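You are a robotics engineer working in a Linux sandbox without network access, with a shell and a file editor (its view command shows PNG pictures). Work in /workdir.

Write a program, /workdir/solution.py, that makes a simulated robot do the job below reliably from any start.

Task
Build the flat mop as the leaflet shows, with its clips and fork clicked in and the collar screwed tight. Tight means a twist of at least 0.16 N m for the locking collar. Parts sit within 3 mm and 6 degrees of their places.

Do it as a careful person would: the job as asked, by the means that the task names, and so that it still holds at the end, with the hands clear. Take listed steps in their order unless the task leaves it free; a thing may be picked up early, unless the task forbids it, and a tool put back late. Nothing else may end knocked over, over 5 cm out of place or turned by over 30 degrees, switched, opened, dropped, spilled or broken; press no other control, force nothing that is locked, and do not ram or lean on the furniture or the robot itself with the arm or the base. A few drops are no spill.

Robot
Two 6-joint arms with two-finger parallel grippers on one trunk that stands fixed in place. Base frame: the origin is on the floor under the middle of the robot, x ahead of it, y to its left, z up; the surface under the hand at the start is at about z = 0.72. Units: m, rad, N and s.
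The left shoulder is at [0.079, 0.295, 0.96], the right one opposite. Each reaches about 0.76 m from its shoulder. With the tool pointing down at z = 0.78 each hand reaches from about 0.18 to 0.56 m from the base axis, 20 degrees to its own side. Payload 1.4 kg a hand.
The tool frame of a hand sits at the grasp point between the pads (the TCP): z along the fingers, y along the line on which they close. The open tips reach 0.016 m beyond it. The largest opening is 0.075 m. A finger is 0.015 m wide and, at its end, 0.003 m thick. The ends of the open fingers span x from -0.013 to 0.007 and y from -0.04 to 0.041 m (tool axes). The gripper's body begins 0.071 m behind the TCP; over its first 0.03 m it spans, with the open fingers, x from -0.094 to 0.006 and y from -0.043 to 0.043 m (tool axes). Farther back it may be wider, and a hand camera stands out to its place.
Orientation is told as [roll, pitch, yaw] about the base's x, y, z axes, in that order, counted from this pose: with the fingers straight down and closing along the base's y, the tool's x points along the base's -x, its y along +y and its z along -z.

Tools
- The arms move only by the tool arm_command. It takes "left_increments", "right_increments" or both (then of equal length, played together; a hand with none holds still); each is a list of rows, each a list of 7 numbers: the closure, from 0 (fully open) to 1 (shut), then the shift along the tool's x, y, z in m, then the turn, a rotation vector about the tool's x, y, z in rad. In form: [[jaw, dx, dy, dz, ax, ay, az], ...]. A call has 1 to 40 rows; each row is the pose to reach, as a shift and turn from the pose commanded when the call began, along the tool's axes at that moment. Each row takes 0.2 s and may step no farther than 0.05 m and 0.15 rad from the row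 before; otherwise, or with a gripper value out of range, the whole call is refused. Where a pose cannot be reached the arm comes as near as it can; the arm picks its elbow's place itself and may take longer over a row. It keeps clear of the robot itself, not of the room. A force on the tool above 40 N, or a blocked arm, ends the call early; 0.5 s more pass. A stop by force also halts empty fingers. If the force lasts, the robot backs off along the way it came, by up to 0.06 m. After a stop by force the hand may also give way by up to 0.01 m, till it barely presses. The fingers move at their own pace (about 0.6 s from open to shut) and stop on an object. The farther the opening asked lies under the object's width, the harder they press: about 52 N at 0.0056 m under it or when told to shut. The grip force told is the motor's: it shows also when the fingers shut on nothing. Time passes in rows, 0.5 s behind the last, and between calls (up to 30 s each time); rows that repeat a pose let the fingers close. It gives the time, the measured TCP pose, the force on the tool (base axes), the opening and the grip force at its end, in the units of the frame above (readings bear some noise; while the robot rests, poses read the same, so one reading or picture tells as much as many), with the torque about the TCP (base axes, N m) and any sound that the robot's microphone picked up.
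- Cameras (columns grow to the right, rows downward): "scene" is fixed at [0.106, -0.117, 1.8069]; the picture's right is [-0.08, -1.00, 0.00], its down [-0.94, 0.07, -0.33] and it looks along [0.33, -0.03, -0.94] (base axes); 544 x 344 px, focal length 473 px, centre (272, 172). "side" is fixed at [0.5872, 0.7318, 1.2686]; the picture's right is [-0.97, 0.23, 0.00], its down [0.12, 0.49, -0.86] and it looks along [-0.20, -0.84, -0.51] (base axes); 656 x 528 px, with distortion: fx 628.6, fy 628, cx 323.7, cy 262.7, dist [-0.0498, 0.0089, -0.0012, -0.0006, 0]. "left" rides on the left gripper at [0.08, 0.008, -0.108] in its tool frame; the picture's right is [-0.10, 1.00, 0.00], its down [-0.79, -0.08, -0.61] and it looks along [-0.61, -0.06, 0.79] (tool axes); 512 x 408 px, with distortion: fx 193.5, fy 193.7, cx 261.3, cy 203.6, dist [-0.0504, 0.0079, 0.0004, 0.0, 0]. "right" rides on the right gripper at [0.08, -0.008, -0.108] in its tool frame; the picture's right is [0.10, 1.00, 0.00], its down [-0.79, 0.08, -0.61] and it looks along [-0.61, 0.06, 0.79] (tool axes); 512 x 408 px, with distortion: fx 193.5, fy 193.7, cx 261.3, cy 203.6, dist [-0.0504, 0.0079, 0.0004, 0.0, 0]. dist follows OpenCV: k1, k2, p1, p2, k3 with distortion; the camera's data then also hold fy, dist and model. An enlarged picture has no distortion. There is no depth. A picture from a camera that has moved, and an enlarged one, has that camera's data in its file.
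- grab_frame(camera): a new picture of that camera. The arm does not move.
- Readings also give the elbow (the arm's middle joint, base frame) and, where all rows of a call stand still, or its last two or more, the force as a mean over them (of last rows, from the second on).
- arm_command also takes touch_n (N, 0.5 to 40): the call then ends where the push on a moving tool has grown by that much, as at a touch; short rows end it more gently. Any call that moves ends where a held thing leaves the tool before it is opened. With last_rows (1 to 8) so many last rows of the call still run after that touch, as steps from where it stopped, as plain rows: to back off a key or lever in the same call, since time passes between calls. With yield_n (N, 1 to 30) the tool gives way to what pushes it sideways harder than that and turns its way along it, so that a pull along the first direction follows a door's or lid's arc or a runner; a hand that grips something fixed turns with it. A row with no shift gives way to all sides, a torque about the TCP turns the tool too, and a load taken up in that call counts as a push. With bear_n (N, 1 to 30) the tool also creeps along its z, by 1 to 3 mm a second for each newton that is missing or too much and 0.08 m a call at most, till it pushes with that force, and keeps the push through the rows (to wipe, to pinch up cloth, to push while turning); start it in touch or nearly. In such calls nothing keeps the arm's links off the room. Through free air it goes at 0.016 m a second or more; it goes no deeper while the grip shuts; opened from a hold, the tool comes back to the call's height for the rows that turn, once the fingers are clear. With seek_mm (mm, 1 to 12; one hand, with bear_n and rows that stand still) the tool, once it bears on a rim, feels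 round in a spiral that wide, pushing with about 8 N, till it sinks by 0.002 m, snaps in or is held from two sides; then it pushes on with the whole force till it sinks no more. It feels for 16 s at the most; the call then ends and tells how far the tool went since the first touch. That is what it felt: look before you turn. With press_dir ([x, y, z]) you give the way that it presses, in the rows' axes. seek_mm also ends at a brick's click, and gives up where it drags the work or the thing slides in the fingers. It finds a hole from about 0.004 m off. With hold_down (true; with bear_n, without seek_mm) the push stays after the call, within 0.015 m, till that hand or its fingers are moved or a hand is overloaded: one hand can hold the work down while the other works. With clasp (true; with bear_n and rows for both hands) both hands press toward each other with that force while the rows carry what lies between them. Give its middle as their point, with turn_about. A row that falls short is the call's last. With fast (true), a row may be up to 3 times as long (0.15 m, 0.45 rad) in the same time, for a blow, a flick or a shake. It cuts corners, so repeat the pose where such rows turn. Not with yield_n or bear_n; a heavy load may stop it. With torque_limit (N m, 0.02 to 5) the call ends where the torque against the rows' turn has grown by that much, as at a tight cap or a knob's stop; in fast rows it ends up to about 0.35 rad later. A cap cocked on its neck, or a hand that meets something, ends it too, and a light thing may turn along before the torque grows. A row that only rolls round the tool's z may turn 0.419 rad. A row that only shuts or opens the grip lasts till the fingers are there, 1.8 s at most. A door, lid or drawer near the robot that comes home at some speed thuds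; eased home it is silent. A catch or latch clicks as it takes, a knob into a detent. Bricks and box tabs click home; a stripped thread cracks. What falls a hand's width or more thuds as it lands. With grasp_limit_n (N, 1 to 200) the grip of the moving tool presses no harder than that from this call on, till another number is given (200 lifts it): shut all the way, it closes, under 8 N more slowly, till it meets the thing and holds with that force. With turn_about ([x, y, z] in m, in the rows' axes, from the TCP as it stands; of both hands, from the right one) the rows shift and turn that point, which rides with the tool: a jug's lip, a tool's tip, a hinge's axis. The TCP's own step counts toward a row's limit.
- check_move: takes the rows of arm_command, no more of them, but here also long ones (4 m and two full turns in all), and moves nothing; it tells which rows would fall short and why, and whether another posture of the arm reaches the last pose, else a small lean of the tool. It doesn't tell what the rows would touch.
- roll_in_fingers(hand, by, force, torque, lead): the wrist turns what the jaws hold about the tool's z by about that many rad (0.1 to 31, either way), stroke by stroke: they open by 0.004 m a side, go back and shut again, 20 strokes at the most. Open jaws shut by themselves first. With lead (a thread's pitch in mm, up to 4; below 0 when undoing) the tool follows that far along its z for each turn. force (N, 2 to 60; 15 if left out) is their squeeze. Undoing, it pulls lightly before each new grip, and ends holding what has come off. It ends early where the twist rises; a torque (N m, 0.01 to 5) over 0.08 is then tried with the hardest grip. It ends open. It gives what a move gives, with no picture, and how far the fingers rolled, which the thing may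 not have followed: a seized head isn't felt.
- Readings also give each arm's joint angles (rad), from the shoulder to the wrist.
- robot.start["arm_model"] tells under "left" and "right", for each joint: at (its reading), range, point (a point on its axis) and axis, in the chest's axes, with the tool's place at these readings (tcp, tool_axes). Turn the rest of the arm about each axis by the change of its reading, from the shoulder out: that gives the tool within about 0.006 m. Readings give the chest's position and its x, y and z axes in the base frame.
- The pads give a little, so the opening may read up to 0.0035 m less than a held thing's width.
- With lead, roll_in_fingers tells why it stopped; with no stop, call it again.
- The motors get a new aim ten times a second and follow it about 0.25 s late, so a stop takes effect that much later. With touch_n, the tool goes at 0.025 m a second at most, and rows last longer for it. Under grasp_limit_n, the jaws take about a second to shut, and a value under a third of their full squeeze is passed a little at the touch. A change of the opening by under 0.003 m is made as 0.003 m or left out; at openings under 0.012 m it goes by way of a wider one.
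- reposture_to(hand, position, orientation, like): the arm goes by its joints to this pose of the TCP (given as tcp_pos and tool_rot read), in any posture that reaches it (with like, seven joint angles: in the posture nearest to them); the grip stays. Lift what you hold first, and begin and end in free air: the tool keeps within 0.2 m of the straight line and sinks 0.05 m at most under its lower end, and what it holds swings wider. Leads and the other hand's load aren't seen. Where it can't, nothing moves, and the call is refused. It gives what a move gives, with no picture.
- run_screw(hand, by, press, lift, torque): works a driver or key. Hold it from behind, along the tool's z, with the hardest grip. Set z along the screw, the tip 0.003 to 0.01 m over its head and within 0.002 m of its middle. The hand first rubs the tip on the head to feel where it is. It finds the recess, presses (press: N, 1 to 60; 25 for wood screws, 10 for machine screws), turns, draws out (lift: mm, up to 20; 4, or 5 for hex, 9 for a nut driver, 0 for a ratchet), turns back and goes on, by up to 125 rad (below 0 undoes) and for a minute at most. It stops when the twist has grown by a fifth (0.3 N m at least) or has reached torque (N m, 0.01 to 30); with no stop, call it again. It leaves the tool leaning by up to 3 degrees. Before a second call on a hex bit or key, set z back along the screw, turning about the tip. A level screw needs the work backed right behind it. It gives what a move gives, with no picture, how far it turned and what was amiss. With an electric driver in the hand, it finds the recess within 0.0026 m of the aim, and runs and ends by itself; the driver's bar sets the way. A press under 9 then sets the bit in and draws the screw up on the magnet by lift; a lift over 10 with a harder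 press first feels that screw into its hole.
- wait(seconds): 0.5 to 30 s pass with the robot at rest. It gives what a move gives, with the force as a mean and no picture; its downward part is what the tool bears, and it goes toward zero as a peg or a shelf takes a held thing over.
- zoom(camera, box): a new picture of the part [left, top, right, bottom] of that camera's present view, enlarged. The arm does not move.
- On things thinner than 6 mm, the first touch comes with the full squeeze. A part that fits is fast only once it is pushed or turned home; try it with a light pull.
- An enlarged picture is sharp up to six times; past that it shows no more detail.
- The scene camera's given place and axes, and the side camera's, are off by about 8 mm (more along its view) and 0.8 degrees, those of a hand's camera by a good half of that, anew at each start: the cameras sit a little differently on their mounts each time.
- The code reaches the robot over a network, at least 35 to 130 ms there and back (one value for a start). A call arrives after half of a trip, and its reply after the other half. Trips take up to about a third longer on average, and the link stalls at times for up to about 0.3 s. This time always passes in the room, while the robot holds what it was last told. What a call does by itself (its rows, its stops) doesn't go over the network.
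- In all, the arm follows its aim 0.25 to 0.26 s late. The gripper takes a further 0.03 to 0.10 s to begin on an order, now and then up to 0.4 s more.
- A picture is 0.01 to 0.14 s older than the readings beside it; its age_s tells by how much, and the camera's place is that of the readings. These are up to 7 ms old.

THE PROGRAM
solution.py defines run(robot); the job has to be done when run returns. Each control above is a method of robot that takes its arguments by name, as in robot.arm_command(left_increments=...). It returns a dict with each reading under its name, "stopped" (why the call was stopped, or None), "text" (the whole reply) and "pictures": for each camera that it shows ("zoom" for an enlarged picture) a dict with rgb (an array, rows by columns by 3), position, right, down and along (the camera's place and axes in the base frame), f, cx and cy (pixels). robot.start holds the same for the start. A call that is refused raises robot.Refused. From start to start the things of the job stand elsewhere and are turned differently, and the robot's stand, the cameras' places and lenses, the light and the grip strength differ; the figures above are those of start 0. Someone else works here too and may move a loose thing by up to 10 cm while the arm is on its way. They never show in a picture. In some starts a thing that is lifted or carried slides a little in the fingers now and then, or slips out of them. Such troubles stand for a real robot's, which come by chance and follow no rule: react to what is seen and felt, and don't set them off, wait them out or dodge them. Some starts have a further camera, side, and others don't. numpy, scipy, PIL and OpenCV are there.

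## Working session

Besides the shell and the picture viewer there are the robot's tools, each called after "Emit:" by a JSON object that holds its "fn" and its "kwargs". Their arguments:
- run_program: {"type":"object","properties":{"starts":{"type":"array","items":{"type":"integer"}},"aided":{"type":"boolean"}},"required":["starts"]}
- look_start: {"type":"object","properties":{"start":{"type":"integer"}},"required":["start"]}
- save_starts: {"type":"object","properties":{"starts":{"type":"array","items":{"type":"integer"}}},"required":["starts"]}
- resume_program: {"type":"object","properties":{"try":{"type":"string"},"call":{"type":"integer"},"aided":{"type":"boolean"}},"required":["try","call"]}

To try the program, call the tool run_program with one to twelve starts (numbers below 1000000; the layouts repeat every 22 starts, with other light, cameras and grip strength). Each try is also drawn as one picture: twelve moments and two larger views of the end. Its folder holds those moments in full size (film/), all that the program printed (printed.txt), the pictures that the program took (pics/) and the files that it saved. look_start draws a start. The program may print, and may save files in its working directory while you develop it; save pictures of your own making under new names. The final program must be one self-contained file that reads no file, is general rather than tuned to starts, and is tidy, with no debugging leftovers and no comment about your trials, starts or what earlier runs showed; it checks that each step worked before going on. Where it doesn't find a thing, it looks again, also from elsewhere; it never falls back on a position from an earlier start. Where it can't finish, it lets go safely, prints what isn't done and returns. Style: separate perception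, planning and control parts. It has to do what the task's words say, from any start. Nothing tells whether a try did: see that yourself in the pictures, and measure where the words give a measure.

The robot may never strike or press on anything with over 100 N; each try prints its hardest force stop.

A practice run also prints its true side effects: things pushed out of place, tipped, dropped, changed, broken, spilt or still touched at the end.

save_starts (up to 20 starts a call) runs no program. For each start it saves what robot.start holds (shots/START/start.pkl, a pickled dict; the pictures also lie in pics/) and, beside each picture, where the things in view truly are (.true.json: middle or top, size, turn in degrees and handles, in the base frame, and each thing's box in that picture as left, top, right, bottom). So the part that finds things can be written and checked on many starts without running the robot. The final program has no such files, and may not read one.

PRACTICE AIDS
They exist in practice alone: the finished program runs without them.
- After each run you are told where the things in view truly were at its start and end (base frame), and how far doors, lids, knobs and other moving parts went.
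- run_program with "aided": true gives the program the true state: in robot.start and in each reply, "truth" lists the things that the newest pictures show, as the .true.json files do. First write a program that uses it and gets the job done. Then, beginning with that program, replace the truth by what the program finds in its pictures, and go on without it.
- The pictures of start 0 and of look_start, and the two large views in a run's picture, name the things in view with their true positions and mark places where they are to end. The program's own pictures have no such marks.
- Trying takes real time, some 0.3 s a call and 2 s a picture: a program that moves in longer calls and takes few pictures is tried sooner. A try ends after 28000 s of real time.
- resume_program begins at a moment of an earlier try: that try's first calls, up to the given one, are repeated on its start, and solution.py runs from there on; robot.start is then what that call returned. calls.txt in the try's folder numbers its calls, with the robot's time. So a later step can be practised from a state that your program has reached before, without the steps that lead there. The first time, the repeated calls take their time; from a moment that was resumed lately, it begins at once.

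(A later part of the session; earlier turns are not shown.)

```bash
cd /workdir; cat src/d_perception.py src/e_calibration.py
```

```text
# =============================================================================
# Perception: fitting shapes to pictures
# =============================================================================

CLEAR_COLOURS = (TEAL, YELLOW, RED, WOOD)
OUTLINE_DOUBT = 0.07 * MM


def sample(image, uv):
    """The image's values at pixel places (..., 2)."""
    flat = uv.reshape(-1, 2).astype(np.float32)
    grid = np.resize(flat, (-(-max(len(flat), 1) // 1024), 1024, 2))
    values = cv2.remap(image, grid, None, cv2.INTER_LINEAR, borderMode=cv2.BORDER_REPLICATE)
    return values.reshape((-1,) + image.shape[2:])[:len(flat)].reshape(uv.shape[:-1] + image.shape[2:])


def thinned(count, most):
    return np.unique(np.linspace(0, count - 1, min(count, most)).astype(int))


def chroma(rgb):
    """Logarithms of red and of blue against green."""
    logs = np.log(rgb + 2.0)
    return logs[..., 0] - logs[..., 1], logs[..., 2] - logs[..., 1]


class View:
    """An undistorted picture with its camera's pose, the table's chroma in it and the solids that block it."""

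    def __init__(self, rgb, camera, f, centre, table_chroma, blockers=()):
        self.image = cv2.GaussianBlur(rgb.astype(np.float32), (0, 0), 0.8)
        self.camera, self.f, self.centre = camera, f, np.asarray(centre, float)
        self.table_chroma, self.blockers = table_chroma, list(blockers)

    @property
    def eye(self):
        return self.camera[:3, 3]

    def project(self, points):
        local = (points - self.eye) @ self.camera[:3, :3]
        return self.centre + self.f * local[..., :2] / np.maximum(local[..., 2:], 1e-3)

    def shows(self, uv, border=3):
        return ((uv > border) & (uv < np.array(self.image.shape[1::-1]) - 1 - border)).all(axis=-1)

    def scale(self, point):
        """Pixels for each metre at that point."""
        return self.f / max((point - self.eye) @ self.camera[:3, 2], 0.02)

    @cached_property
    def tints(self):
        """Red and blue against the table's, and the brightness against the picture's, as logarithms."""
        smooth = cv2.GaussianBlur(self.image, (0, 0), 0.9)
        red, blue = chroma(smooth)
        light = np.log(smooth.mean(axis=2) + 2)
        return red - self.table_chroma[0], blue - self.table_chroma[1], light - np.percentile(light[::8, ::8], 70)

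    @cached_property
    def likeness(self):
        """For each colour, how much each pixel looks like it, from 0 to 1."""
        red, blue, light = self.tints
        teal, scarlet = ramp(-red, 0.25, 0.5), ramp(red, 0.42, 0.65) * ramp(blue, -0.45, -0.25)
        yellow = ramp(-blue - red, 0.3, 0.55) * (1 - scarlet)
        plain = (1 - teal) * (1 - ramp(red, 0.15, 0.35))
        maps = {TEAL: teal, YELLOW: yellow, RED: scarlet,
                DARK: plain * ramp(blue - red, 0.05, 0.2) * ramp(-light, 0.25, 0.6),
                GREY: plain * ramp(blue - red, 0.0, 0.13) * ramp(light, -1.1, -0.6),
                WOOD: ramp(red - blue, 0.22, 0.4) * ramp(red, 0.08, 0.17) * (1 - scarlet) * (1 - yellow),
                METAL: plain * ramp(blue - red, -0.2, -0.05), CLOTH: plain}
        return [maps[colour].astype(np.float32) for colour in COLOURS]

    def like(self, colours, uv):
        """The likeness at pixel places (n, ..., 2) to each one's own colour (n)."""
        result = np.zeros(uv.shape[:-1], np.float32)
        for colour in np.unique(colours):
            result[colours == colour] = sample(self.likeness[colour], uv[colours == colour])
        return result

    @cached_property
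    def edge_field(self):
        """Thin edges as vectors of their doubled angle, longer where they are clearer."""
        dx, dy = (cv2.Sobel(self.image, cv2.CV_32F, *order, scale=1 / 4) for order in ((1, 0), (0, 1)))
        doubled = np.dstack([(dx * dx - dy * dy).sum(axis=2), 2 * (dx * dy).sum(axis=2)])
        power = np.linalg.norm(doubled, axis=2) + 1e-6
        strength = np.sqrt(power) / (self.image.mean(axis=2) + 25)
        ridge = strength > 0.85 * cv2.dilate(strength, np.ones((3, 3)))
        return doubled * (ridge * ramp(strength, 0.04, 0.16) / power)[..., None]


@dataclass
class Edges:
    """The edge samples of a shape that one view shows, in the shape's frame and in the picture."""
    points: np.ndarray
    uv: np.ndarray
    across: np.ndarray
    colour: np.ndarray
    outline: np.ndarray
    weight: np.ndarray
    outside: np.ndarray


def visible_edges(shape, T, view, blockers=(), most=400):
    eye = apply(inv(T), view.eye)
    ray = unit(eye - shape.edges[:, :3])
    a, b = (shape.edges[:, 6:9] * ray).sum(axis=1), (shape.edges[:, 9:12] * ray).sum(axis=1)
    flat = (shape.edges[:, 6:9] * shape.edges[:, 9:12]).sum(axis=1)
    contour, opening = a * b < 0, flat > 0.9999
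    crease = (np.minimum(a, b) > 0.17) & (opening | (flat < 0.85))
    keep = np.flatnonzero((contour | crease) & (np.abs((shape.edges[:, 3:6] * ray).sum(axis=1)) < 0.96))
    keep = keep[view.shows(view.project(apply(T, shape.edges[keep, :3])))]
    keep = keep[thinned(len(keep), most)]
    core, tangent, left, right, rest = np.split(shape.edges[keep], [3, 6, 9, 12], axis=1)
    a, b, contour, opening, flat = a[keep, None], b[keep, None], contour[keep], opening[keep], flat[keep, None]
    normal = unit(np.where(contour[:, None], left * np.abs(b) + right * np.abs(a), left + right))
    points, colour = core + rest[:, :1] * normal, rest[:, 1].astype(int)
    sharp = core + rest[:, :1] * (left + right) / (1 + np.maximum(flat, 0))
    world = apply(T, points)
    seen = ~hidden(shape.solids, eye, sharp + 0.1 * MM * normal, -0.03 * MM)
    seen &= ~hidden([*view.blockers, *blockers], view.eye, world + unit(view.eye - world) * 2.5 * MM, 1 * MM)
    seen &= (colour != DARK) | ~hidden(view.blockers, view.eye, 3 * world - 2 * view.eye, 1 * MM)
    outside = points + 2 * MM * normal
    outline = contour.copy()
    for solid, its_colour in zip(shape.solids, shape.colours):
        outline &= (colour != its_colour) | ~solid.crossed(eye, 3 * (points + 1 * MM * normal) - 2 * eye)
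    uv = view.project(world)
    along = unit(view.project(apply(T, points + 0.1 * MM * tangent)) - uv)
    across = np.c_[-along[:, 1], along[:, 0]]
    across *= np.where(((view.project(apply(T, outside)) - uv) * across).sum(axis=1) < 0, -1, 1)[:, None]
    weight = np.where(outline | opening, 1.0, 0.35)
    return Edges(*(column[seen] for column in (points, uv, across, colour, outline, weight, outside)))


def visible_skin(shape, T, view, blockers=(), most=120):
    """Points of the skin that the view shows, in the shape's frame, and their colours."""
    eye = apply(inv(T), view.eye)
    facing = (unit(eye - shape.skin[:, :3]) * shape.skin[:, 3:6]).sum(axis=1)
    skin = shape.skin[facing > 0.15 + 0.7 * (np.arange(len(facing)) * 0.618 % 1)]
    skin = skin[view.shows(view.project(apply(T, skin[:, :3])))]
    skin = skin[thinned(len(skin), most)]
    seen = ~hidden(shape.solids, eye, skin[:, :3] + 0.2 * MM * skin[:, 3:6])
    seen &= ~hidden([*view.blockers, *blockers], view.eye, apply(T, skin[:, :3]), 0.5 * MM)
    return skin[seen, :3], skin[seen, 6].astype(int)


def trace(view, edges, reach):
    """For each sample, the likeliest picture edge within reach pixels across it: its place and clearness."""
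    reach = int(np.clip(np.ceil(reach), 2, 40))
    steps = np.arange(-reach - 3, reach + 4)
    lines = edges.uv[:, None] + steps[:, None] * edges.across[:, None]
    along = np.c_[edges.across[:, 1], -edges.across[:, 0]][:, None]
    profile = sum(sample(view.image, lines + side * along) for side in (-2.6, -1.3, 0, 1.3, 2.6)) / 5
    slope = np.linalg.norm(profile[:, 2:] - profile[:, :-2], axis=2)[:, 1:-1]
    before, here, after = slope[:, :-2], slope[:, 1:-1], slope[:, 2:]
    contrast = here / (profile[:, 3:-3].mean(axis=2) + 25)
    like = view.like(edges.colour, lines)
    inner, outer = like[:, :-6], like[:, 6:]
    doubt = np.where(np.isin(edges.colour, CLEAR_COLOURS), 0.08, 0.45)[:, None]
    fitting = doubt + (1 - doubt) * inner * np.where(edges.outline[:, None], 1 - 0.9 * outer, outer)
    merit = ((here >= before) & (here > after)) * contrast / (contrast + 0.15) * fitting
    best = (merit * np.exp(-(steps[3:-3] / reach) ** 2)).argmax(axis=1)
    before, here, after, contrast, fitting, merit = (
        column[np.arange(len(best)), best] for column in (before, here, after, contrast, fitting, merit))
    offset = steps[3:-3][best] + np.clip((before - after) / (2 * np.minimum(before - 2 * here + after, -1e-6)), -0.5, 0.5)
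    clearness = (merit > 0) * ramp(contrast, 0.03, 0.11) * ramp(fitting, 0, 0.45)
    return edges.uv + offset[:, None] * edges.across, clearness


def belief(shifts, turns, axes=np.eye(3)):
    """The information on a pose that is known within these spreads along and about the given axes."""
    both = np.kron(np.eye(2), axes)
    return both @ np.diag(1 / np.r_[np.broadcast_to(shifts, 3), np.broadcast_to(turns, 3)] ** 2) @ both.T


@dataclass
class Fit:
    """A shape's pose from pictures; the pictures' own information on it and how well they bear it out."""
    pose: np.ndarray
    information: np.ndarray
    support: float
    colour: float
    count: int

    @property
    def score(self):
        return self.support * (0.4 + 0.6 * self.colour) * min(1.0, self.count / 25)


def fit_edges(shape, T, views, prior, reach=3 * MM, blockers=(), expected=None):
    """Moves the shape from T onto the views' edges; the prior holds it near the expected pose."""
    expected = T if expected is None else expected
    middle = shape.corners.mean(axis=0)
    reaches = [reach, reach]
    while reaches[-1] > 0.9 * MM:
        reaches.append(reaches[-1] * 0.6)
    for reach in reaches + reaches[-1:]:
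        found = []
        for view in views:
            edges = visible_edges(shape, T, view, blockers)
            if len(edges.points):
                scale = view.scale(apply(T, middle))
                found.append((view, edges, scale, *trace(view, edges, reach * scale)))
        for _ in range(3):
            information, pull, agreed, total, count = np.zeros((6, 6)), np.zeros(6), 0.0, 1e-9, 0
            for view, edges, scale, targets, clearness in found:
                world = apply(T, edges.points)
                local = (world - view.eye) @ view.camera[:3, :3]
                miss = ((targets - view.project(world)) * edges.across).sum(axis=1)
                slope = np.c_[edges.across, -(edges.across * local[:, :2]).sum(axis=1) / local[:, 2]]
                slope = slope * view.f / local[:, 2:] @ view.camera[:3, :3].T
                jacobian = np.c_[slope, np.cross(world - T[:3, 3], slope)]
                swelling = edges.outline * scale
                spread = np.hypot(0.35, 0.25 * reach * scale)
                weight = edges.weight * clearness / (1 + (miss / (2 * spread)) ** 2) ** 2 / (3 * spread**2)
                coupling = jacobian.T @ (weight * swelling)
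                firmness = weight @ swelling**2 + 1 / OUTLINE_DOUBT**2
                information += jacobian.T @ (jacobian * weight[:, None]) - np.outer(coupling, coupling) / firmness
                pull += jacobian.T @ (weight * miss) - coupling * (weight @ (swelling * miss)) / firmness
                agreed += edges.weight @ (clearness * (np.abs(miss) < np.hypot(0.9, 0.5 * MM * scale)))
                total, count = total + edges.weight.sum(), count + len(miss)
            T = nudge(T, np.linalg.solve(information + prior, pull + prior @ gap(T, expected)))
    likes = [np.zeros(1)]
    for view in views:
        points, colours = visible_skin(shape, T, view, blockers)
        likes.append(view.like(colours, view.project(apply(T, points))))
    return Fit(T, information, agreed / total, float(np.concatenate(likes).mean()), count)


def match(shape, poses, offsets, view, grain, blockers=(), keep=3):
    """The few poses, each shifted by one of the offsets, that look most like the view, for a grid of that grain."""
    blur = max(0.55 * grain * view.scale(apply(poses[0], shape.corners.mean(axis=0))), 0.7)
    edge_field = cv2.GaussianBlur(view.edge_field, (0, 0), blur) * max(1.0, 1.3 * blur)
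    ranked = []
    for T in poses:
        edges = visible_edges(shape, T, view, blockers, most=140)
        skin, colours = visible_skin(shape, T, view, blockers, most=50)
        if len(edges.points) < 12 or not len(skin) or not edges.outline.any():
            continue
        doubled = np.c_[edges.across[:, 0] ** 2 - edges.across[:, 1] ** 2, 2 * edges.across.prod(axis=1)]
        beside = (edges.points + (edges.outside - edges.points) * grain / (2 * MM))[edges.outline][::2]
        on_edges, inside, outside = (view.project(apply(T, points)[:, None] + offsets)
                                     for points in (edges.points, skin, beside))
        lines = np.minimum((sample(edge_field, on_edges) * doubled[:, None]).sum(axis=2), 1)
        merit = (edges.weight @ (lines * view.shows(on_edges, 0)) / edges.weight.sum()
                 + (view.like(colours, inside) * view.shows(inside, 0)).mean(axis=0)
                 - 0.7 * view.like(edges.colour[edges.outline][::2], outside).mean(axis=0))
        ranked += [(merit[k], shift(offsets[k]) @ T) for k in np.argsort(-merit)[:6]]
    best = []
    for _, T in sorted(ranked, key=lambda item: -item[0]):
        steps = [gap(T, other) for other in best]
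        if all(np.linalg.norm(step[:3]) > 2.5 * grain or np.linalg.norm(step[3:]) > 0.4 for step in steps):
            best.append(T)
            if len(best) == keep:
                break
    return best


def disc(radius, grain, u=X, v=Y):
    """Offsets on a grid in the plane of u and v."""
    steps = np.arange(-int(radius / grain), int(radius / grain) + 1) * grain
    a, b = (column.ravel() for column in np.meshgrid(steps, steps))
    return (np.outer(a, u) + np.outer(b, v))[np.hypot(a, b) <= radius]


def rest_poses(kind, place, rests=None):
    """Ways in which a part may lie with its middle over a place, turned in small steps."""
    poses = []
    for rest in kind.rests[:rests]:
        period = kind.period if abs(rest[2, 2]) > 0.99 else 2 * np.pi
        poses += [shift((*place[:2], 0)) @ turn(Z * a) @ rest for a in np.arange(0, max(period, 0.01), 12 * DEG)]
    return poses


def find_near(kind, poses, view, radius, doubt=1.0, blockers=()):
    """The best fit of a part on the table within the radius of these poses; doubt widens the camera's errors."""
    grain = max(kind.radius / 12, 2 * MM)
    prior = belief((0.02, 0.02, 1.5 * MM * doubt), (0.4 * DEG * doubt, 0.4 * DEG * doubt, 0.3))
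    starts = match(kind.shape, poses, disc(radius, grain), view, grain, blockers)
    fits = [fit_edges(kind.shape, T, [view], prior, 1.6 * grain, blockers) for T in starts]
    return max(fits, key=lambda fit: fit.score, default=Fit(poses[0], np.zeros((6, 6)), 0.0, 0.0, 0))
# =============================================================================
# Perception: where the hands truly are
# =============================================================================

def fit_fingertips(view, width):
    """Where the open fingers are in a view whose camera is given in the tool's frame."""
    shape, (right, down, along) = fingertips_shape(width), view.camera[:3, :3].T
    offsets = np.vstack([disc(15 * MM, 1.5 * MM, right, down) + depth * along for depth in mm(*range(-18, 19, 3))])
    fits = [fit_edges(shape, T, [view], belief(6 * MM, 0.4 * DEG), 2.5 * MM, expected=np.eye(4))
            for T in match(shape, [np.eye(4)], offsets, view, 2 * MM)]
    return max(fits, key=lambda fit: fit.support)


class Calibration:
    """A Kalman filter on the arms' errors, fed with the plate as seen from the hands.

    For each arm it holds six joint offsets, the shift and lean of its base and the error of its flange;
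    the last three entries are the plate's x, y and heading.
    """
    ARM_SPREAD = np.r_[0.009, 0.009, 0.009, 0.04, 0.025, 0.045, mm(6, 3, 3), 0.008, 0.008, mm(1.5, 1, 1.5), [0.005] * 3]
    SIGHT_SPREAD = np.r_[[0.9 * MM] * 3, [0.0035] * 3]

    def __init__(self):
        self.state = np.zeros(2 * len(self.ARM_SPREAD) + 3)
        self.spread = np.diag(np.r_[self.ARM_SPREAD, self.ARM_SPREAD, 1, 1, 1] ** 2)

    def errors(self, hand, state=None):
        return (self.state if state is None else state)[:-3].reshape(2, -1)[HANDS.index(hand)]

    def tool(self, hand, reading, state=None):
        """The tool's true pose at a reading."""
        errors = self.errors(hand, state)
        base = shift(errors[6:9]) @ turn(np.r_[errors[9:11], 0], ARM_BASE[hand])
        return base @ forward(hand, inverse(hand, reading)[0] + errors[:6]) @ nudge(np.eye(4), errors[11:])

    def reading(self, hand, tool):
        """The reading at which the tool truly has this pose."""
        reading = tool
        for _ in range(4):
            reading = nudge(reading, gap(self.tool(hand, reading), tool))
        return reading

    def plate(self, state=None):
        x, y, yaw = (self.state if state is None else state)[-3:]
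        return pose(rot(Z * yaw), (x, y, TABLE_Z + PLATE_TOP))

    def loosen_plate(self, spread, T=None):
        """Lets the plate have moved by about that far, to the pose T if one is given."""
        self.spread[-3:, -3:] += np.diag([spread, spread, spread / 0.1]) ** 2
        if T is not None:
            self.state[-3:] = T[0, 3], T[1, 3], heading(T[:3, 0])

    def update(self, hand, reading, fit):
        """Takes in a fit of the plate that was made with the present state."""
        in_tool = inv(self.tool(hand, reading)) @ fit.pose
        noise = np.linalg.inv(fit.information + belief(0.05, 0.3)) * 4 + np.diag(self.SIGHT_SPREAD**2)

        def miss(state):
            return gap(self.plate(state), self.tool(hand, reading, state) @ in_tool)

        state = self.state
        for _ in range(2):
            now = miss(state)
            slope = np.array([miss(state + 1e-5 * e) - now for e in np.eye(len(state))]).T / 1e-5
            gain = self.spread @ slope.T @ np.linalg.inv(slope @ self.spread @ slope.T + noise)
            state = self.state - gain @ (now + slope @ (self.state - state))
        self.state, self.spread = state, self.spread - gain @ slope @ self.spread
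```

```bash
cd /workdir; cat src/e_search.py src/e_vision.py
```

```text
# =============================================================================
# Perception: searching the table
# =============================================================================

SURE, LIKELY = 0.65, 0.4
CELL = 3 * MM
GRID = np.stack(np.meshgrid(np.arange(0.17, 0.88, CELL), np.arange(-0.9, 0.6, CELL), indexing="ij"), axis=-1)
BLOBS = {LEAFLET: (0.04, 0.035), STAND: (0.035, 0.025), CLIP: (0.014, 0.01),
         FORK: (0.018, 0.015), SOCKET: (0.04, 0.013), PIN: (0.008, 0.008), TUBE: (0.011, 0.009),
         COLLAR: (0.015, 0.014)}


@dataclass(eq=False)
class Thing:
    """A thing with its pose, and how well the pictures bore that out."""
    kind: Kind
    pose: np.ndarray
    score: float = 1.0

    @property
    def middle(self):
        return apply(self.pose, self.kind.middle)

    @property
    def hull(self):
        return self.kind.hull.moved(self.pose)

    @property
    def solids(self):
        return [solid.moved(self.pose) for solid in self.kind.shape.solids]


def from_above(view, image, height):
    """An image of the view laid out on the table's grid at a height, and the cells that the view shows."""
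    points = np.dstack([GRID, np.full(GRID.shape[:2], TABLE_Z + height)])
    uv = view.project(points)
    shown = view.shows(uv) & ((points - view.eye) @ view.camera[:3, 2] > 0.03)
    return sample(image, uv) * shown, shown


def blobs(kind, view, blockers, most):
    """Places where the view shows a patch of the part's colour and about its size, each after its clearness."""
    height, size = BLOBS[kind]
    like, shown = from_above(view, view.likeness[kind.colour], height)
    inner, outer, known = (cv2.GaussianBlur(image, (0, 0), share * size / CELL)
                           for image, share in ((like, 0.5), (like, 1.6), (shown.astype(np.float32), 1.6)))
    response = (inner - outer / np.maximum(known, 0.3)) * shown
    peaks = (response > 0.12) & (response == cv2.dilate(response, np.ones((2 * int(1.5 * size / CELL) + 1,) * 2)))
    places = np.c_[GRID[peaks], np.full(peaks.sum(), TABLE_Z + height)]
    free = ~hidden([*view.blockers, *blockers], view.eye, places, 6 * MM)
    return sorted(zip(response[peaks][free], places[free]), key=lambda blob: -blob[0])[:most]


def teal_patches(view):
    """The middles of the largest patches of the plate's colour."""
    like = cv2.GaussianBlur(from_above(view, view.likeness[TEAL], PLATE_TOP)[0], (0, 0), 2)
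    outlines = cv2.findContours((like > 0.4).astype(np.uint8), cv2.RETR_EXTERNAL, cv2.CHAIN_APPROX_SIMPLE)[0]
    middles = [cv2.minAreaRect(outline)[0] for outline in sorted(outlines, key=cv2.contourArea, reverse=True)[:3]]
    return [np.r_[GRID[int(row), int(column)], TABLE_Z + PLATE_TOP] for column, row in middles]


def search(kind, views, known, most, rests=1, doubt=3.0, found=()):
    """The things of a kind that the views show apart from the known ones, with those found before; clearest first."""
    found, blockers = list(found), [solid for thing in known for solid in thing.solids]
    places = [(*blob, view) for view in views for blob in blobs(kind, view, blockers, most + 2)]
    for _, place, view in sorted(places, key=lambda item: -item[0])[:3 * most + 6]:
        sure = [thing for thing in found if thing.score > SURE]
        if len(sure) >= most:
            break
        if any(np.linalg.norm((thing.middle - place)[:2]) < 0.035 for thing in sure):
            continue
        radius = 0.01 + 0.45 * BLOBS[kind][1] + kind.radius / 4
        fit = find_near(kind, rest_poses(kind, place, rests), view, radius, doubt, blockers)
        new = Thing(kind, fit.pose, fit.score * standing_out(kind, fit.pose, view))
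        same = [thing for thing in found if np.linalg.norm((thing.middle - new.middle)[:2]) < max(0.027, kind.radius)]
        if all(new.score > thing.score for thing in same):
            found = [thing for thing in found if thing not in same] + [new]
    return sorted(found, key=lambda thing: -thing.score)


def standing_out(kind, T, view):
    """How much of the shape's outline has another colour beside it."""
    edges = visible_edges(kind.shape, T, view)
    ours = edges.outline & (edges.colour == kind.colour)
    if not ours.any():
        return 0.0
    beside = edges.points + 2 * (edges.outside - edges.points)
    return 1 - 0.6 * view.like(edges.colour[ours], view.project(apply(T, beside[ours]))).mean()


def bare_table(views):
    """The cells in which some view shows nothing but the table."""
    bare = np.zeros(GRID.shape[:2], bool)
    for view in views:
        red, blue, light = view.tints
        plain = (np.abs(blue - red) < 0.11) & (np.abs(red) < 0.07) & (light > -1.2)
        bare |= from_above(view, plain.astype(np.float32), 0)[0] > 0.5
    return cv2.medianBlur(bare.astype(np.uint8), 5) > 0


def right_edge(bare):
    """The y at which the table ends on the right, where a wall may stand."""
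    share = bare[(GRID[:, 0, 0] > 0.25) & (GRID[:, 0, 0] < 0.58)].mean(axis=0)
    solid = np.convolve(share > 0.45, np.ones(15), "full")[14:] == 15
    return GRID[0, solid.argmax(), 1]


def hole_darkness(T, view):
    """How much darker the view is in the socket's cross hole than around it; middling if it shows none."""
    eye = apply(inv(T), view.eye)
    centre = np.array([np.sign(eye[0]) * 11.8 * MM, 0, HINGE_HEIGHT - FORK_BASE])
    if abs(unit(eye - centre)[0]) < 0.3:
        return 0.15
    inside, around = (np.median(sample(view.tints[2], view.project(apply(T, centre + ring(r, 0, 12) @ ALONG_X.T))))
                      for r in mm(1.3, 5.5))
    return float(around - inside)
# =============================================================================
# Perception: the cameras and what is known of the table
# =============================================================================

def camera_pose(picture):
    axes = np.c_[picture["right"], picture["down"], picture["along"]]
    return pose(Rotation.from_matrix(axes).as_matrix(), picture["position"])


def around(point, radius):
    return point + radius * np.vstack([np.eye(3), -np.eye(3)])


def table_patch(xs, ys):
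    return np.array(list(itertools.product(xs, ys, (TABLE_Z, TABLE_Z + 0.05))))


class Cameras:
    """Takes enlarged pictures of chosen places and gives each one its camera's true pose."""

    def __init__(self, link, arms):
        self.link, self.arms = link, arms
        self.lenses = link.readings["pictures"]
        self.mounts = {name: camera_pose(lens) for name, lens in self.lenses.items()}
        for hand, arm in arms.items():
            self.mounts[hand] = inv(arm.reading) @ self.mounts[hand]
        self.chromas = {name: (0.0, 0.0) for name in self.lenses}

    def pose(self, name):
        return self.arms[name].tool @ self.mounts[name] if name in HANDS else self.mounts[name]

    def frame(self, name, points):
        """The part of the camera's plain picture that holds these points."""
        lens = self.lenses[name]
        size = np.array(lens["rgb"].shape[1::-1])
        if points is None:
            return [0, 0, *map(int, size)]
        local = apply(inv(self.pose(name)), points)
        rays = np.clip(local[:, :2] / np.maximum(local[:, 2:], 0.01), -1.6, 1.6)
        k1, k2 = lens.get("dist", (0, 0))[:2]
        squares = (rays**2).sum(axis=1, keepdims=True)
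        uv = np.clip((lens["cx"], lens["cy"]) + lens["f"] * rays * (1 + k1 * squares + k2 * squares**2), 0, size)
        half = size / 2 * np.clip((np.ptp(uv, axis=0) / size).max(), 1 / 6, 1)
        middle = np.clip((uv.min(axis=0) + uv.max(axis=0)) / 2, half, size - half)
        return [int(v) for v in np.r_[middle - half, middle + half]]

    def look(self, name, points=None):
        reply = self.link.call("zoom", camera=name, box=self.frame(name, points))
        picture, blockers = reply["pictures"]["zoom"], []
        for hand, arm in self.arms.items():
            solids = finger_solids(arm.width) + ([] if hand == name else HAND_BODY if name not in HANDS else [])
            if hand == name or name not in HANDS:
                blockers += [solid.moved(arm.tool) for solid in solids]
        return View(picture["rgb"], self.pose(name), picture["f"], (picture["cx"] - 0.5, picture["cy"] - 0.5),
                    self.chromas[name], blockers)

    def balance(self, name):
        """Learns the table's colour in this camera's pictures; gives its whole view."""
        view = self.look(name)
        uv = view.project(disc(0.2, 0.01) + (0.45, -0.1, TABLE_Z))
        self.chromas[name] = view.table_chroma = np.median(chroma(sample(view.image, uv[view.shows(uv)])), axis=1)
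        return view

    def fit_mount(self, hand):
        """Corrects a hand camera's place by the open fingers that it shows; tells whether they were clear."""
        arm = self.arms[hand]
        view = self.look(hand, apply(arm.tool, mm((20, 57, 10), (-20, -57, 10))))
        view.camera, view.blockers = self.mounts[hand], []
        fit = fit_fingertips(view, arm.width)
        if fit.support > 0.8:
            self.mounts[hand] = inv(fit.pose) @ self.mounts[hand]
        return fit.support > 0.8

    def tiles(self, name):
        """Views that together cover the table."""
        return [self.look(name, table_patch(xs, (y - 0.23, y + 0.23)))
                for y in (-0.45, -0.08, 0.29) for xs in ((0.2, 0.52), (0.46, 0.8))]


class World:
    """Where the plate, the parts and the things around them are."""

    def __init__(self, calibration):
        self.calibration = calibration
        self.built, self.loose = [], []
        self.stand = self.leaflet = self.bare = None
        self.wall = -0.55

    @property
    def plate(self):
        return self.calibration.plate()

    def built_things(self):
        return [Thing(PLATE, self.plate)] + [Thing(kind, self.plate @ seat) for kind, seat in self.built]

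    def fixtures(self):
        return self.built_things() + [thing for thing in (self.stand, self.leaflet) if thing]

    def assembly(self):
        """The shape of the plate with the parts on it; those that may lie loosely only block the view."""
        return sum(((kind.shape if kind in (CLIP, FORK, SOCKET) else kind.shape.faceless(3 * MM)).moved(seat)
                    for kind, seat in self.built), PLATE.shape)

    def free_seats(self, step):
        return [seat for seat in step.seats if not any(seat is taken for _, taken in self.built)]

    def obstacles(self, without=None):
        solids = [box((-1, -2, 0), (2, self.wall + 0.01, 2)), box((-1, 0.58, 0), (2, 2, 1.05))]
        solids += [solid for thing in self.built_things() for solid in thing.solids]
        solids += [thing.hull.grown(5 * MM) for thing in self.loose if thing is not without]
        return solids + [thing.hull.grown(margin) for thing, margin in ((self.stand, 2 * MM), (self.leaflet, 0.015)) if thing]

    def blockers(self, without=None):
        return [solid for thing in self.fixtures() + self.loose if thing is not without for solid in thing.solids]


@dataclass
class Load:
    """A part in a hand, with its pose in the tool's frame."""
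    hand: str
    kind: Kind
    pose: np.ndarray
    width: float

    @property
    def cloud(self):
        return apply(self.pose, self.kind.cloud)


def find_plate(cameras, wide):
    """The plate's pose as the scene camera sees it."""
    fits = []
    for place in teal_patches(wide):
        view = cameras.look("scene", around(place, 0.19))
        fits.append(find_near(PLATE, rest_poses(PLATE, place), view, 0.06, 10))
        if fits[-1].score > SURE:
            break
    best = max(fits, key=lambda fit: fit.score, default=None)
    if best is None or best.score < LIKELY:
        raise Trouble("the plate is not in sight")
    return best.pose


def fit_plate(cameras, world, hand, radius=0.0, close_ups=(), load=None):
    """Fits the plate in a hand's view; with a radius, it is first searched for that far around its last place."""
    arm, T = cameras.arms[hand], world.plate
    views = [cameras.look(hand, np.vstack([around(corner, 0.01 + radius) for corner in world.built_things()[0].hull.corners])),
             *close_ups]
    things = world.loose + [world.stand] + [load and Thing(load.kind, arm.tool @ load.pose)]
    blockers = [solid for thing in things if thing for solid in thing.solids]
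    shape, starts = world.assembly(), [T]
    if radius:
        turned, grain = [T @ turn(Z * a * radius) for a in (-4, -2, 0, 2, 4)], max(3 * MM, radius / 6)
        starts += match(shape, turned, disc(radius, grain), views[0], grain, blockers, keep=2)
    if radius > 0.02:
        starts.append(find_near(PLATE, turned[1:4], views[0], radius, 10, blockers).pose)
    fit = max((fit_edges(shape, T, views, belief(0.01, 0.05), 4 * MM, blockers) for T in starts), key=lambda fit: fit.score)
    if fit.score < 0.45:
        raise Trouble("the plate is not where it was")
    return fit


def sight_plate(cameras, world, hand, *hints):
    """Fits the plate in a hand's view, which corrects both its place and the arm's errors; gives its pose."""
    arm, fit = cameras.arms[hand], fit_plate(cameras, world, hand, *hints)
    in_tool = inv(arm.tool) @ fit.pose
    world.calibration.update(hand, arm.reading, fit)
    return arm.tool @ in_tool


def sight_load(view, tool, load, blockers=(), afresh=False):
    """The pose of a held part in the tool's frame; afresh, it is searched for as if it had slid or swung."""
    pads = tool @ shift(PADS)
    shape = load.kind.shape.moved(shift(-PADS) @ load.pose)
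    prior = belief(mm(3, 0.6, 3), np.array([1.0, 1.5, 1.0]) * DEG, tool[:3, :3])
    fit = fit_edges(shape, pads, [view], prior, 2.5 * MM, blockers)
    if afresh or fit.score < SURE:
        swung = [pads @ turn(Y * a * DEG) for a in range(-42, 43, 6)]
        starts = match(shape, swung, disc(0.014, 2 * MM, tool[:3, 0], tool[:3, 2]), view, 2 * MM, blockers)
        fits = [fit_edges(shape, T, [view], prior, 3 * MM, blockers) for T in starts]
        best = max(fits, key=lambda other: other.score, default=fit)
        fit = best if best.score > fit.score + 0.22 else fit
    if fit.score < 0.35:
        raise Trouble(f"the {load.kind.name} is not seen in the fingers")
    return inv(tool) @ fit.pose @ shift(-PADS) @ load.pose


def sight_thing(cameras, world, hand, thing, radius):
    """The fit of a loose thing within the radius of its last place, in a hand's view."""
    kind, blockers = thing.kind, world.blockers(thing)
    view = cameras.look(hand, np.vstack([around(corner, radius + 0.005) for corner in thing.hull.corners]))
    lean = 2 * DEG if kind is TUBE else 0.6 * DEG
    prior = belief((0.02, 0.02, 2.5 * MM), (lean, lean, 0.3))
    turns = (0,) if not kind.period and thing.pose[2, 2] > 0.9 else (-10, 0, 10)
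    poses = [turn(Z * a * DEG, thing.middle) @ thing.pose for a in turns]
    fits = [fit_edges(kind.shape, T, [view], prior, 3 * MM, blockers)
            for T in match(kind.shape, poses, disc(radius, 2 * MM), view, 2 * MM, blockers, keep=2)]
    if kind is not TUBE and all(fit.score < 0.7 for fit in fits):
        fits.append(find_near(kind, rest_poses(kind, thing.middle, 1), view, radius, 2, blockers))
    fit = max(fits, key=lambda fit: fit.score, default=None)
    if fit is None or fit.score < LIKELY:
        raise Trouble(f"the {kind.name} is not where it was")
    if kind is SOCKET and abs(fit.pose[2, 2]) > 0.9:
        across = fit_edges(kind.shape, fit.pose @ turn(Z * np.pi / 2), [view], prior, 2 * MM, blockers)
        fit = max((fit, across), key=lambda fit: hole_darkness(fit.pose, view))
    return fit


def sight_tube(view, foot, blockers):
    """The pose of the tube, which leans by its play over the pose of its foot."""
    top, fits = apply(foot, TUBE_LENGTH * Z), []
    for T in match(TUBE.shape, [foot], disc(0.02, 1.5 * MM), view, 1.5 * MM, blockers):
        T = pose(align(Z, apply(T, TUBE_LENGTH * Z) - foot[:3, 3]) @ foot[:3, :3], foot[:3, 3])
        fits.append(fit_edges(TUBE.shape, T, [view], belief(1.5 * MM, 4 * DEG), 2 * MM, blockers, foot))
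    fit = max(fits, key=lambda fit: fit.score, default=None)
    if fit is None or fit.score < LIKELY:
        raise Trouble("the tube is not seen in the socket")
    return fit.pose
```

```bash
cd /workdir; cat src/f_planning.py src/g_transfer.py
```

```text
# =============================================================================
# Planning: room to move
# =============================================================================

BODY_MARGIN = 3 * MM
LINK_BALLS = ([(1, Z * z, 0.05) for z in np.linspace(0, UPPER_ARM, 6)]
              + [(2, rot(-Y * FOREARM_BEND)[:, 2] * z + X * -0.02, 0.05) for z in np.linspace(0, FOREARM, 8)]
              + [(3, mm(0, 0, 20), 0.045), (3, mm(-60, 0, 74), 0.045), (3, mm(-60, 0, 30), 0.04)])
HAND_BALLS = [(6, mm(*point), radius * MM) for *point, radius in (
    (-44, 0, -165, 45), (-44, 0, -115, 50), (-70, 0, -70, 62), (-15, 0, -70, 62), (-20, 0, -20, 55),
    (20, 0, -122, 25), (55, 0, -122, 25), (91, 0, -121, 30))]
FURNITURE = [box((-0.15, -0.44, 0), (0.165, 0.44, 0.875)), box((-0.07, -0.05, 0), (0.03, 0.05, 2)),
             box((-1, -2, 0), (2, 2, TABLE_Z))]
JOINT_ROOM, SPARE_REACH = 0.05, 0.006


def balls(frames, layout):
    """The centres (..., n, 3) and radii of balls that ride on an arm's links."""
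    link, offset, radius = (np.array(column) for column in zip(*layout))
    frames = frames[..., link, :, :]
    return (frames[..., :3, :3] @ offset[..., None])[..., 0] + frames[..., :3, 3], radius


class Space:
    """The room that one arm has among solids and beside the other arm; errors are those of its calibration."""

    def __init__(self, hand, errors, solids, other_joints):
        self.hand, self.errors, self.solids = hand, errors, FURNITURE + list(solids)
        self.other = balls(links(other_hand(hand), other_joints), LINK_BALLS + HAND_BALLS)

    def strain(self, poses):
        """For tool poses (..., 4, 4): 0 with room in all joints, more near a limit, infinite out of reach."""
        q, _, spare = inverse(self.hand, shift(-self.errors[6:9]) @ poses)
        q = q - self.errors[:6]
        room = np.delete(np.minimum(q - JOINT_LOW, JOINT_HIGH - q), 2, axis=-1).min(axis=-1)
        strain = ramp(room, 0.3, JOINT_ROOM) ** 2 + ramp(spare, 0.05, SPARE_REACH) ** 2
        return np.where((room > JOINT_ROOM) & (spare > SPARE_REACH), strain, np.inf)

    def clearance(self, q, width, load=None, enough=0.03):
        """For joint angles (m, 6): how far arm, hand and load (points in the tool frame) stay from everything."""
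        frames = links(self.hand, np.atleast_2d(q))
        local = hand_cloud(width) if load is None else np.vstack([hand_cloud(width), load])
        centres, radii = balls(frames, LINK_BALLS[2:])
        points = np.concatenate([centres, local @ frames[:, 6, :3, :3].transpose(0, 2, 1) + frames[:, 6, None, :3, 3]], 1)
        radii = np.r_[radii, np.full(len(BODY_CLOUD), BODY_MARGIN), np.zeros(len(local) - len(BODY_CLOUD))]
        low, high = (points - radii[:, None]).min(axis=1) - enough, (points + radii[:, None]).max(axis=1) + enough
        least = np.full(len(points), enough)
        for solid in self.solids:
            near = ((solid.low < high) & (solid.high > low)).all(axis=1)
            if near.any():
                least[near] = np.minimum(least[near], (solid.distance(points[near]) - radii).min(axis=1))
        outer = np.r_[:len(LINK_BALLS) - 2, len(LINK_BALLS) - 2:len(radii):7]
        apart = cdist(points[:, outer].reshape(-1, 3), self.other[0]).reshape(len(points), len(outer), -1)
        return np.minimum(least, (apart - radii[outer, None] - self.other[1]).min(axis=(1, 2)) - 0.015)

    def clearance_at(self, poses, width, load=None):
        """The clearance at tool poses (..., 4, 4)."""
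        q = inverse(self.hand, poses)[0]
        return self.clearance(q.reshape(-1, 6), width, load).reshape(q.shape[:-1])

    def route(self, start, goal, width, load=None, margin=0.022):
        """Joint angles to pass through from start to goal, or None: the shortest free way in a lazy roadmap."""
        ends = np.array([start, goal])
        tools = forward(self.hand, ends)
        allowed = np.minimum(self.clearance(ends, width, load), margin) - 2 * MM
        nodes = [start, goal]
        for T in tools:
            inward = unit((ARM_BASE[self.hand] - T[:3, 3]) * (1, 1, 0))
            for step in (0.04 * Z, 0.09 * Z, 0.16 * Z + 0.04 * inward, 0.1 * Z + 0.1 * inward, -0.07 * T[:3, 2],
                         -0.14 * T[:3, 2]):
                if inverse(self.hand, shift(step) @ T)[2] > 0:
                    nodes.append(inverse(self.hand, shift(step) @ T)[0])
        chance = np.random.default_rng(0)
        nodes += list(start + (goal - start) * chance.random((60, 1))
                      + chance.normal((0, -0.35, 0, 0, 0, 0), (0.35, 0.3, 0.3, 0.3, 0.2, 0.3), (60, 6)))
        nodes = np.clip(nodes, JOINT_LOW + 0.05, JOINT_HIGH - 0.05)
        nodes[:, 2] = np.maximum(nodes[:, 2], FOREARM_BEND + 0.35)
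        nodes[:2] = ends

        def free(q):
            places = forward(self.hand, q)[:, None, :3, 3]
            needed = (allowed + 0.15 * np.linalg.norm(places - tools[:, :3, 3], axis=-1)).min(axis=1)
            return self.clearance(q, width, load) > np.minimum(needed, margin)

        nodes = nodes[np.r_[True, True, free(nodes[2:])]]
        length = joint_distance(nodes[:, None], nodes)
        cost, checked = length + 0.05, set()
        for _ in range(300):
            before = dijkstra(cost, indices=0, return_predecessors=True)[1]
            if before[1] < 0:
                break
            path = [1]
            while path[0] != 0:
                path.insert(0, before[path[0]])
            for a, b in zip(path, path[1:]):
                if (a, b) not in checked:
                    checked.add((a, b))
                    if not free(np.linspace(nodes[a], nodes[b], int(length[a, b] / 0.015) + 3)[1:-1]).all():
                        cost[a, b] = cost[b, a] = np.inf
                        break
            else:
                return nodes[path]
        return None


def joint_distance(a, b):
    """About how far the hand's parts travel between two postures."""
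    return np.linalg.norm((a - b) * (0.5, 0.5, 0.45, 0.25, 0.18, 0.12), axis=-1)


def other_hand(hand):
    return HANDS[hand == "left"]


def parked(hand):
    """Joint angles with the arm folded back and its camera over the table."""
    return np.array([-0.3 if hand == "left" else 0.3, -0.75, 2.2, 1.05, 0, 0])


def viewpoints(space, target, distances, width, load=None, margin=0.03, count=400):
    """Free joint angles at which the hand's camera sees a target past the fingers, the nearest distances first."""
    chance, sight, found = np.random.default_rng(1), unit((-0.35, 0, 0.94)), []
    for distance in distances:
        yaws = heading(target - ARM_BASE[space.hand]) + chance.uniform(-1.4, 1.4, count)
        R = spins(Z, yaws) @ spins(-Y, chance.uniform(-0.5, 0.9, count)) @ TOOL_DOWN
        poses = transforms(R, target - R @ (CAMERA + distance * sight))
        poses = poses[space.strain(poses) < 0.7][:40]
        if len(poses):
            found += list(inverse(space.hand, poses[space.clearance_at(poses, width, load) >= margin])[0])
        if len(found) >= 25:
            break
    return found


def beside(space, tool, load, point):
    """A pose near the tool's from which its camera sees the most around a point past the load and the fingers."""
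    poses = np.array([shift(offset) @ tool for offset in np.vstack([ring(r, 0.006, 12) for r in (0.035, 0.05)])])
    solids = finger_solids(load.width) + [load.kind.hull.moved(load.pose)]
    spots = np.vstack([point + ring(0.012, z, 8) for z in (0, -0.022)])
    unseen = np.array([hidden(solids, CAMERA, apply(inv(T), spots), 2 * MM).mean() for T in poses])
    cost = 3 * unseen + 0.3 * space.strain(poses) + 10 * np.linalg.norm((poses - tool)[:, :3, 3], axis=1)
    return poses[np.where(space.clearance_at(poses, load.width, load.cloud) > 5 * MM, cost, np.inf).argmin()]
# =============================================================================
# Planning: how a part gets to its seat
# =============================================================================

HOVER, STAND_OFF, FINGER_GAP = mm(4, 60, 20)
REGRASP_COST = 2.5


@dataclass(eq=False)
class Station:
    """A pose in which a part lies or may be put, and the shift from there to where it is free of it."""
    pose: np.ndarray
    out: np.ndarray
    seat: np.ndarray = None


@dataclass
class Visit:
    """A hand at a station, with the part's pose there and the grasp on it."""
    hand: str
    station: Station
    pose: np.ndarray
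    grasp: Grasp

    @property
    def tool(self):
        return self.pose @ self.grasp.tool


def seat_stations(world, step):
    return [Station(world.plate @ seat, -(step.depth + HOVER) * (world.plate @ seat)[:3, :3] @ step.way, seat)
            for seat in world.free_seats(step)]


def free_spots(world, radius, most, without=None):
    """Bare places on the table with that much room around them, spread out, the roomiest first."""
    room = cv2.distanceTransform(world.bare.astype(np.uint8), cv2.DIST_L2, 3)[::5, ::5].ravel() * CELL
    places = GRID[::5, ::5].reshape(-1, 2)
    keep = (room > radius) & (np.abs(places[:, 0] - 0.45) < 0.19) & (np.abs(places[:, 1]) < 0.5)
    places = np.c_[places[keep], np.full(keep.sum(), TABLE_Z + 0.01)]
    apart = np.min([solid.distance(places) for solid in world.obstacles(without)], axis=0)
    spots = []
    for k in np.argsort(-np.minimum(apart, 0.07) + 0.1 * np.abs(places[:, 0] - 0.42) + 0.03 * np.abs(places[:, 1])):
        if apart[k] > radius + 0.012 and all(np.linalg.norm(places[k] - spot) > 0.07 for spot in spots):
            spots.append(places[k])
    return spots[:most]


def relay_stations(world, kind, without=None):
    """Where a part can be put down to be taken anew."""
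    rests = {FORK: kind.rests[:2], TUBE: []}.get(kind, kind.rests[:1])
    poses = [shift((*spot[:2], 0)) @ turn(Z * yaw) @ rest for spot in free_spots(world, 0.012 + kind.radius / 2, 14, without)
             for rest in rests for yaw in np.arange(0, max(kind.period if rest[2, 2] > 0.99 else 6.28, 0.1), 30 * DEG)]
    if kind is COLLAR:
        poses.append(world.stand.pose @ shift(STAND_HEIGHT * Z))
    return [Station(T, 0.02 * Z) for T in poses]


class Transfer:
    """Finds the cheapest chain of grasps over stations to a seat. Collisions are checked only where it matters."""

    def __init__(self, kind, stations, spaces, grasps):
        self.stations, self.spaces, self.grasps = stations, spaces, grasps
        self.parts = np.array([station.pose for station in stations])[:, None] @ kind.twins
        self.tools = self.parts[:, :, None] @ np.array([grasp.tool for grasp in grasps])
        self.final = np.array([station.seat is not None for station in stations])
        self.outs = np.array([station.out for station in stations])
        self.cost = np.full((len(spaces),) + self.tools.shape[:3], np.inf)
        self.checked = np.zeros(self.cost.shape, bool)
        lowest = (self.tools[..., 2, :3] @ Solid(hand_cloud(0.03)).corners[ConvexHull(hand_cloud(0.03)).vertices].T).min(-1)
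        index = np.nonzero((self.tools[..., 2, 2] < 0.2) & (lowest + self.tools[..., 2, 3] > TABLE_Z))
        tools = self.tools[index]
        tilt, sight = np.arccos(np.clip(-tools[:, 2, 2], -1, 1)), np.arccos(-tools[:, 2, :3] @ unit(PADS - CAMERA))
        awkward = (tilt**2 + 0.6 * ramp(sight, 50 * DEG, 90 * DEG)) * (1 + self.final[index[0]])
        awkward += np.array([grasp.cost for grasp in grasps])[index[2]] / 2
        for cost, space in zip(self.cost, spaces):
            cost[index] = awkward + space.strain(self.ways(tools, self.outs[index[0]])).max(axis=1) * 0.6

    @staticmethod
    def ways(tools, outs):
        """For tool poses at stations (n, 4, 4): these, and the ends of the ways with the part and without it."""
        poses = np.repeat(tools[:, None], 3, axis=1)
        poses[:, 1, :3, 3] += outs
        poses[:, 2, :3, 3] -= STAND_OFF * tools[:, :3, 2]
        return poses

    def check(self, h, s, g, rank):
        """Adds the collisions to the costs of a hand's most promising visits at a station."""
        rank = np.where(self.checked[h, s], np.inf, self.cost[h, s] + rank)
        rank[:, g] -= 0.3
        order = np.argsort(rank, axis=None)[:8]
        v, g = np.unravel_index(order[np.isfinite(rank.ravel()[order])], rank.shape)
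        ends = self.ways(self.tools[s, v, g], self.outs[s])
        poses = np.concatenate([ends, (ends[:, :1] + ends[:, 1:]) / 2], axis=1)
        clear = self.spaces[h].clearance_at(poses, max(self.grasps[k].width for k in g) + FINGER_GAP).min(axis=1)
        self.cost[h, s, v, g] += np.where(clear > 0.5 * MM, 0.5 * ramp(clear, 5 * MM, 0), np.inf)
        self.checked[h, s, v, g] = True

    def first_visit(self, held=None):
        """The visit that picks the part up at the first station or, held = (hand, grasp) as indices, puts it down."""
        for _ in range(400):
            visits = self.cost.min(axis=2)
            value = np.where(self.final, 0, np.inf)
            for _ in range(4):
                carried = (visits + value[:, None]).min(axis=1)
                value = np.where(self.final, 0, REGRASP_COST + (visits + carried[:, None]).min(axis=(0, 2)))
            carried = (visits + value[:, None]).min(axis=1)
            if not np.isfinite(carried[held] if held else value[0]):
                break
            chain, s, grip = [], 0, held
            while not chain or not self.final[s]:
                if grip is None:
                    grip = np.unravel_index((visits[:, s] + carried).argmin(), carried.shape)
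                    chain.append((grip[0], s, grip[1], carried[grip[0]]))
                (h, g), before = grip, s
                s = (visits[h, :, g] + value).argmin()
                chain.append((h, s, g, visits[h, before] if len(chain) else np.where(np.arange(len(self.grasps)) == g, 0, np.inf)))
                grip = None
            open_ones = [(h, s, g, rank) for h, s, g, rank in chain if not self.checked[h, s, self.cost[h, s, :, g].argmin(), g]]
            if not open_ones:
                self.chain = [Visit(self.spaces[h].hand, self.stations[s], self.parts[s, self.cost[h, s, :, g].argmin()],
                                    self.grasps[g]) for h, s, g, _ in chain]
                self.total = carried[held] if held else value[0] - REGRASP_COST
                return self.chain[0]
            for entry in open_ones:
                self.check(*entry)
        raise Trouble("no way to the seat was found")


def spaces_for(world, without=None):
    return [Space(hand, world.calibration.errors(hand), world.obstacles(without), parked(other_hand(hand)))
            for hand in HANDS]


def plan_pick(world, step, thing):
    lift = STAND_HEIGHT + 0.01 if thing.kind is TUBE else 0.03
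    stations = [Station(thing.pose, lift * Z)] + seat_stations(world, step) + relay_stations(world, step.kind, thing)
    return Transfer(step.kind, stations, spaces_for(world, thing), step.kind.grasps).first_visit()


def plan_place(world, step, hand, grasp):
    stations = seat_stations(world, step) + relay_stations(world, step.kind)
    return Transfer(step.kind, stations, spaces_for(world), [grasp] + step.kind.grasps).first_visit((HANDS.index(hand), 0))


def plan_press(world, step, seat):
    """The visit in which fingertips push a part into its seat with the least give in the arm."""
    part, choices = world.plate @ seat, []
    way = part[:3, :3] @ step.way
    for space in spaces_for(world):
        for T in part @ step.kind.twins:
            tools = T @ np.array([press.tool for press in step.presses])
            for press, tool, strain in zip(step.presses, tools, space.strain(tools) + space.strain(shift(-0.03 * way) @ tools)):
                if strain < np.inf:
                    lead = give(space.hand, inverse(space.hand, tool)[0], apply(tool, FINGER_REACH * Z), -20 * Z)
                    choices.append((10 * np.abs(lead).max() + 0.3 * strain, space, Visit(space.hand, None, T, press)))
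    for _, space, visit in sorted(choices, key=lambda choice: choice[0]):
        poses = np.array([shift(-back * way) @ visit.tool for back in mm(7, 30)])
        if space.clearance_at(poses, visit.grasp.width).min() > 4 * MM:
            return visit
    raise Trouble(f"no hand can push on the {step.kind.name}")


def plan_orbit(world, collar):
    """The hand and its poses, in the collar's frame, for the longest clockwise stroke round the tube."""
    yaws, best = np.arange(360, 0, -6) * DEG, (0, None, None)
    for space in spaces_for(world):
        for tilt in np.r_[-80:-40:5, 45:81:5] * DEG:
            R = spins(Z, yaws) @ rot(-Y * tilt) @ TOOL_DOWN
            local = transforms(R, COLLAR_GRIP * Z - R @ PADS)
            strain = space.strain(collar @ local)
            free = strain < 0.8
            if free.sum() > best[0]:
                poses = collar @ local[free]
                clear = np.minimum(space.clearance_at(poses, COLLAR_WIDTH + FINGER_GAP),
                                   space.clearance_at(poses @ shift(-0.04 * Z), COLLAR_WIDTH + FINGER_GAP))
                free[free] = clear > 6 * MM
                smooth = np.abs(np.diff(inverse(space.hand, collar @ local)[0], axis=0, append=0)).max(axis=1) < 0.3
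                smooth[-1] = True
                for start in np.flatnonzero(free):
                    count = np.argmin(np.r_[np.roll(free & np.roll(smooth, 1), -start)[:25], False])
                    if count > best[0]:
                        best = count, space.hand, np.roll(local, -start, axis=0)[:count]
    if best[0] < 4:
        raise Trouble("no hand can turn the collar")
    return best[1:]
```

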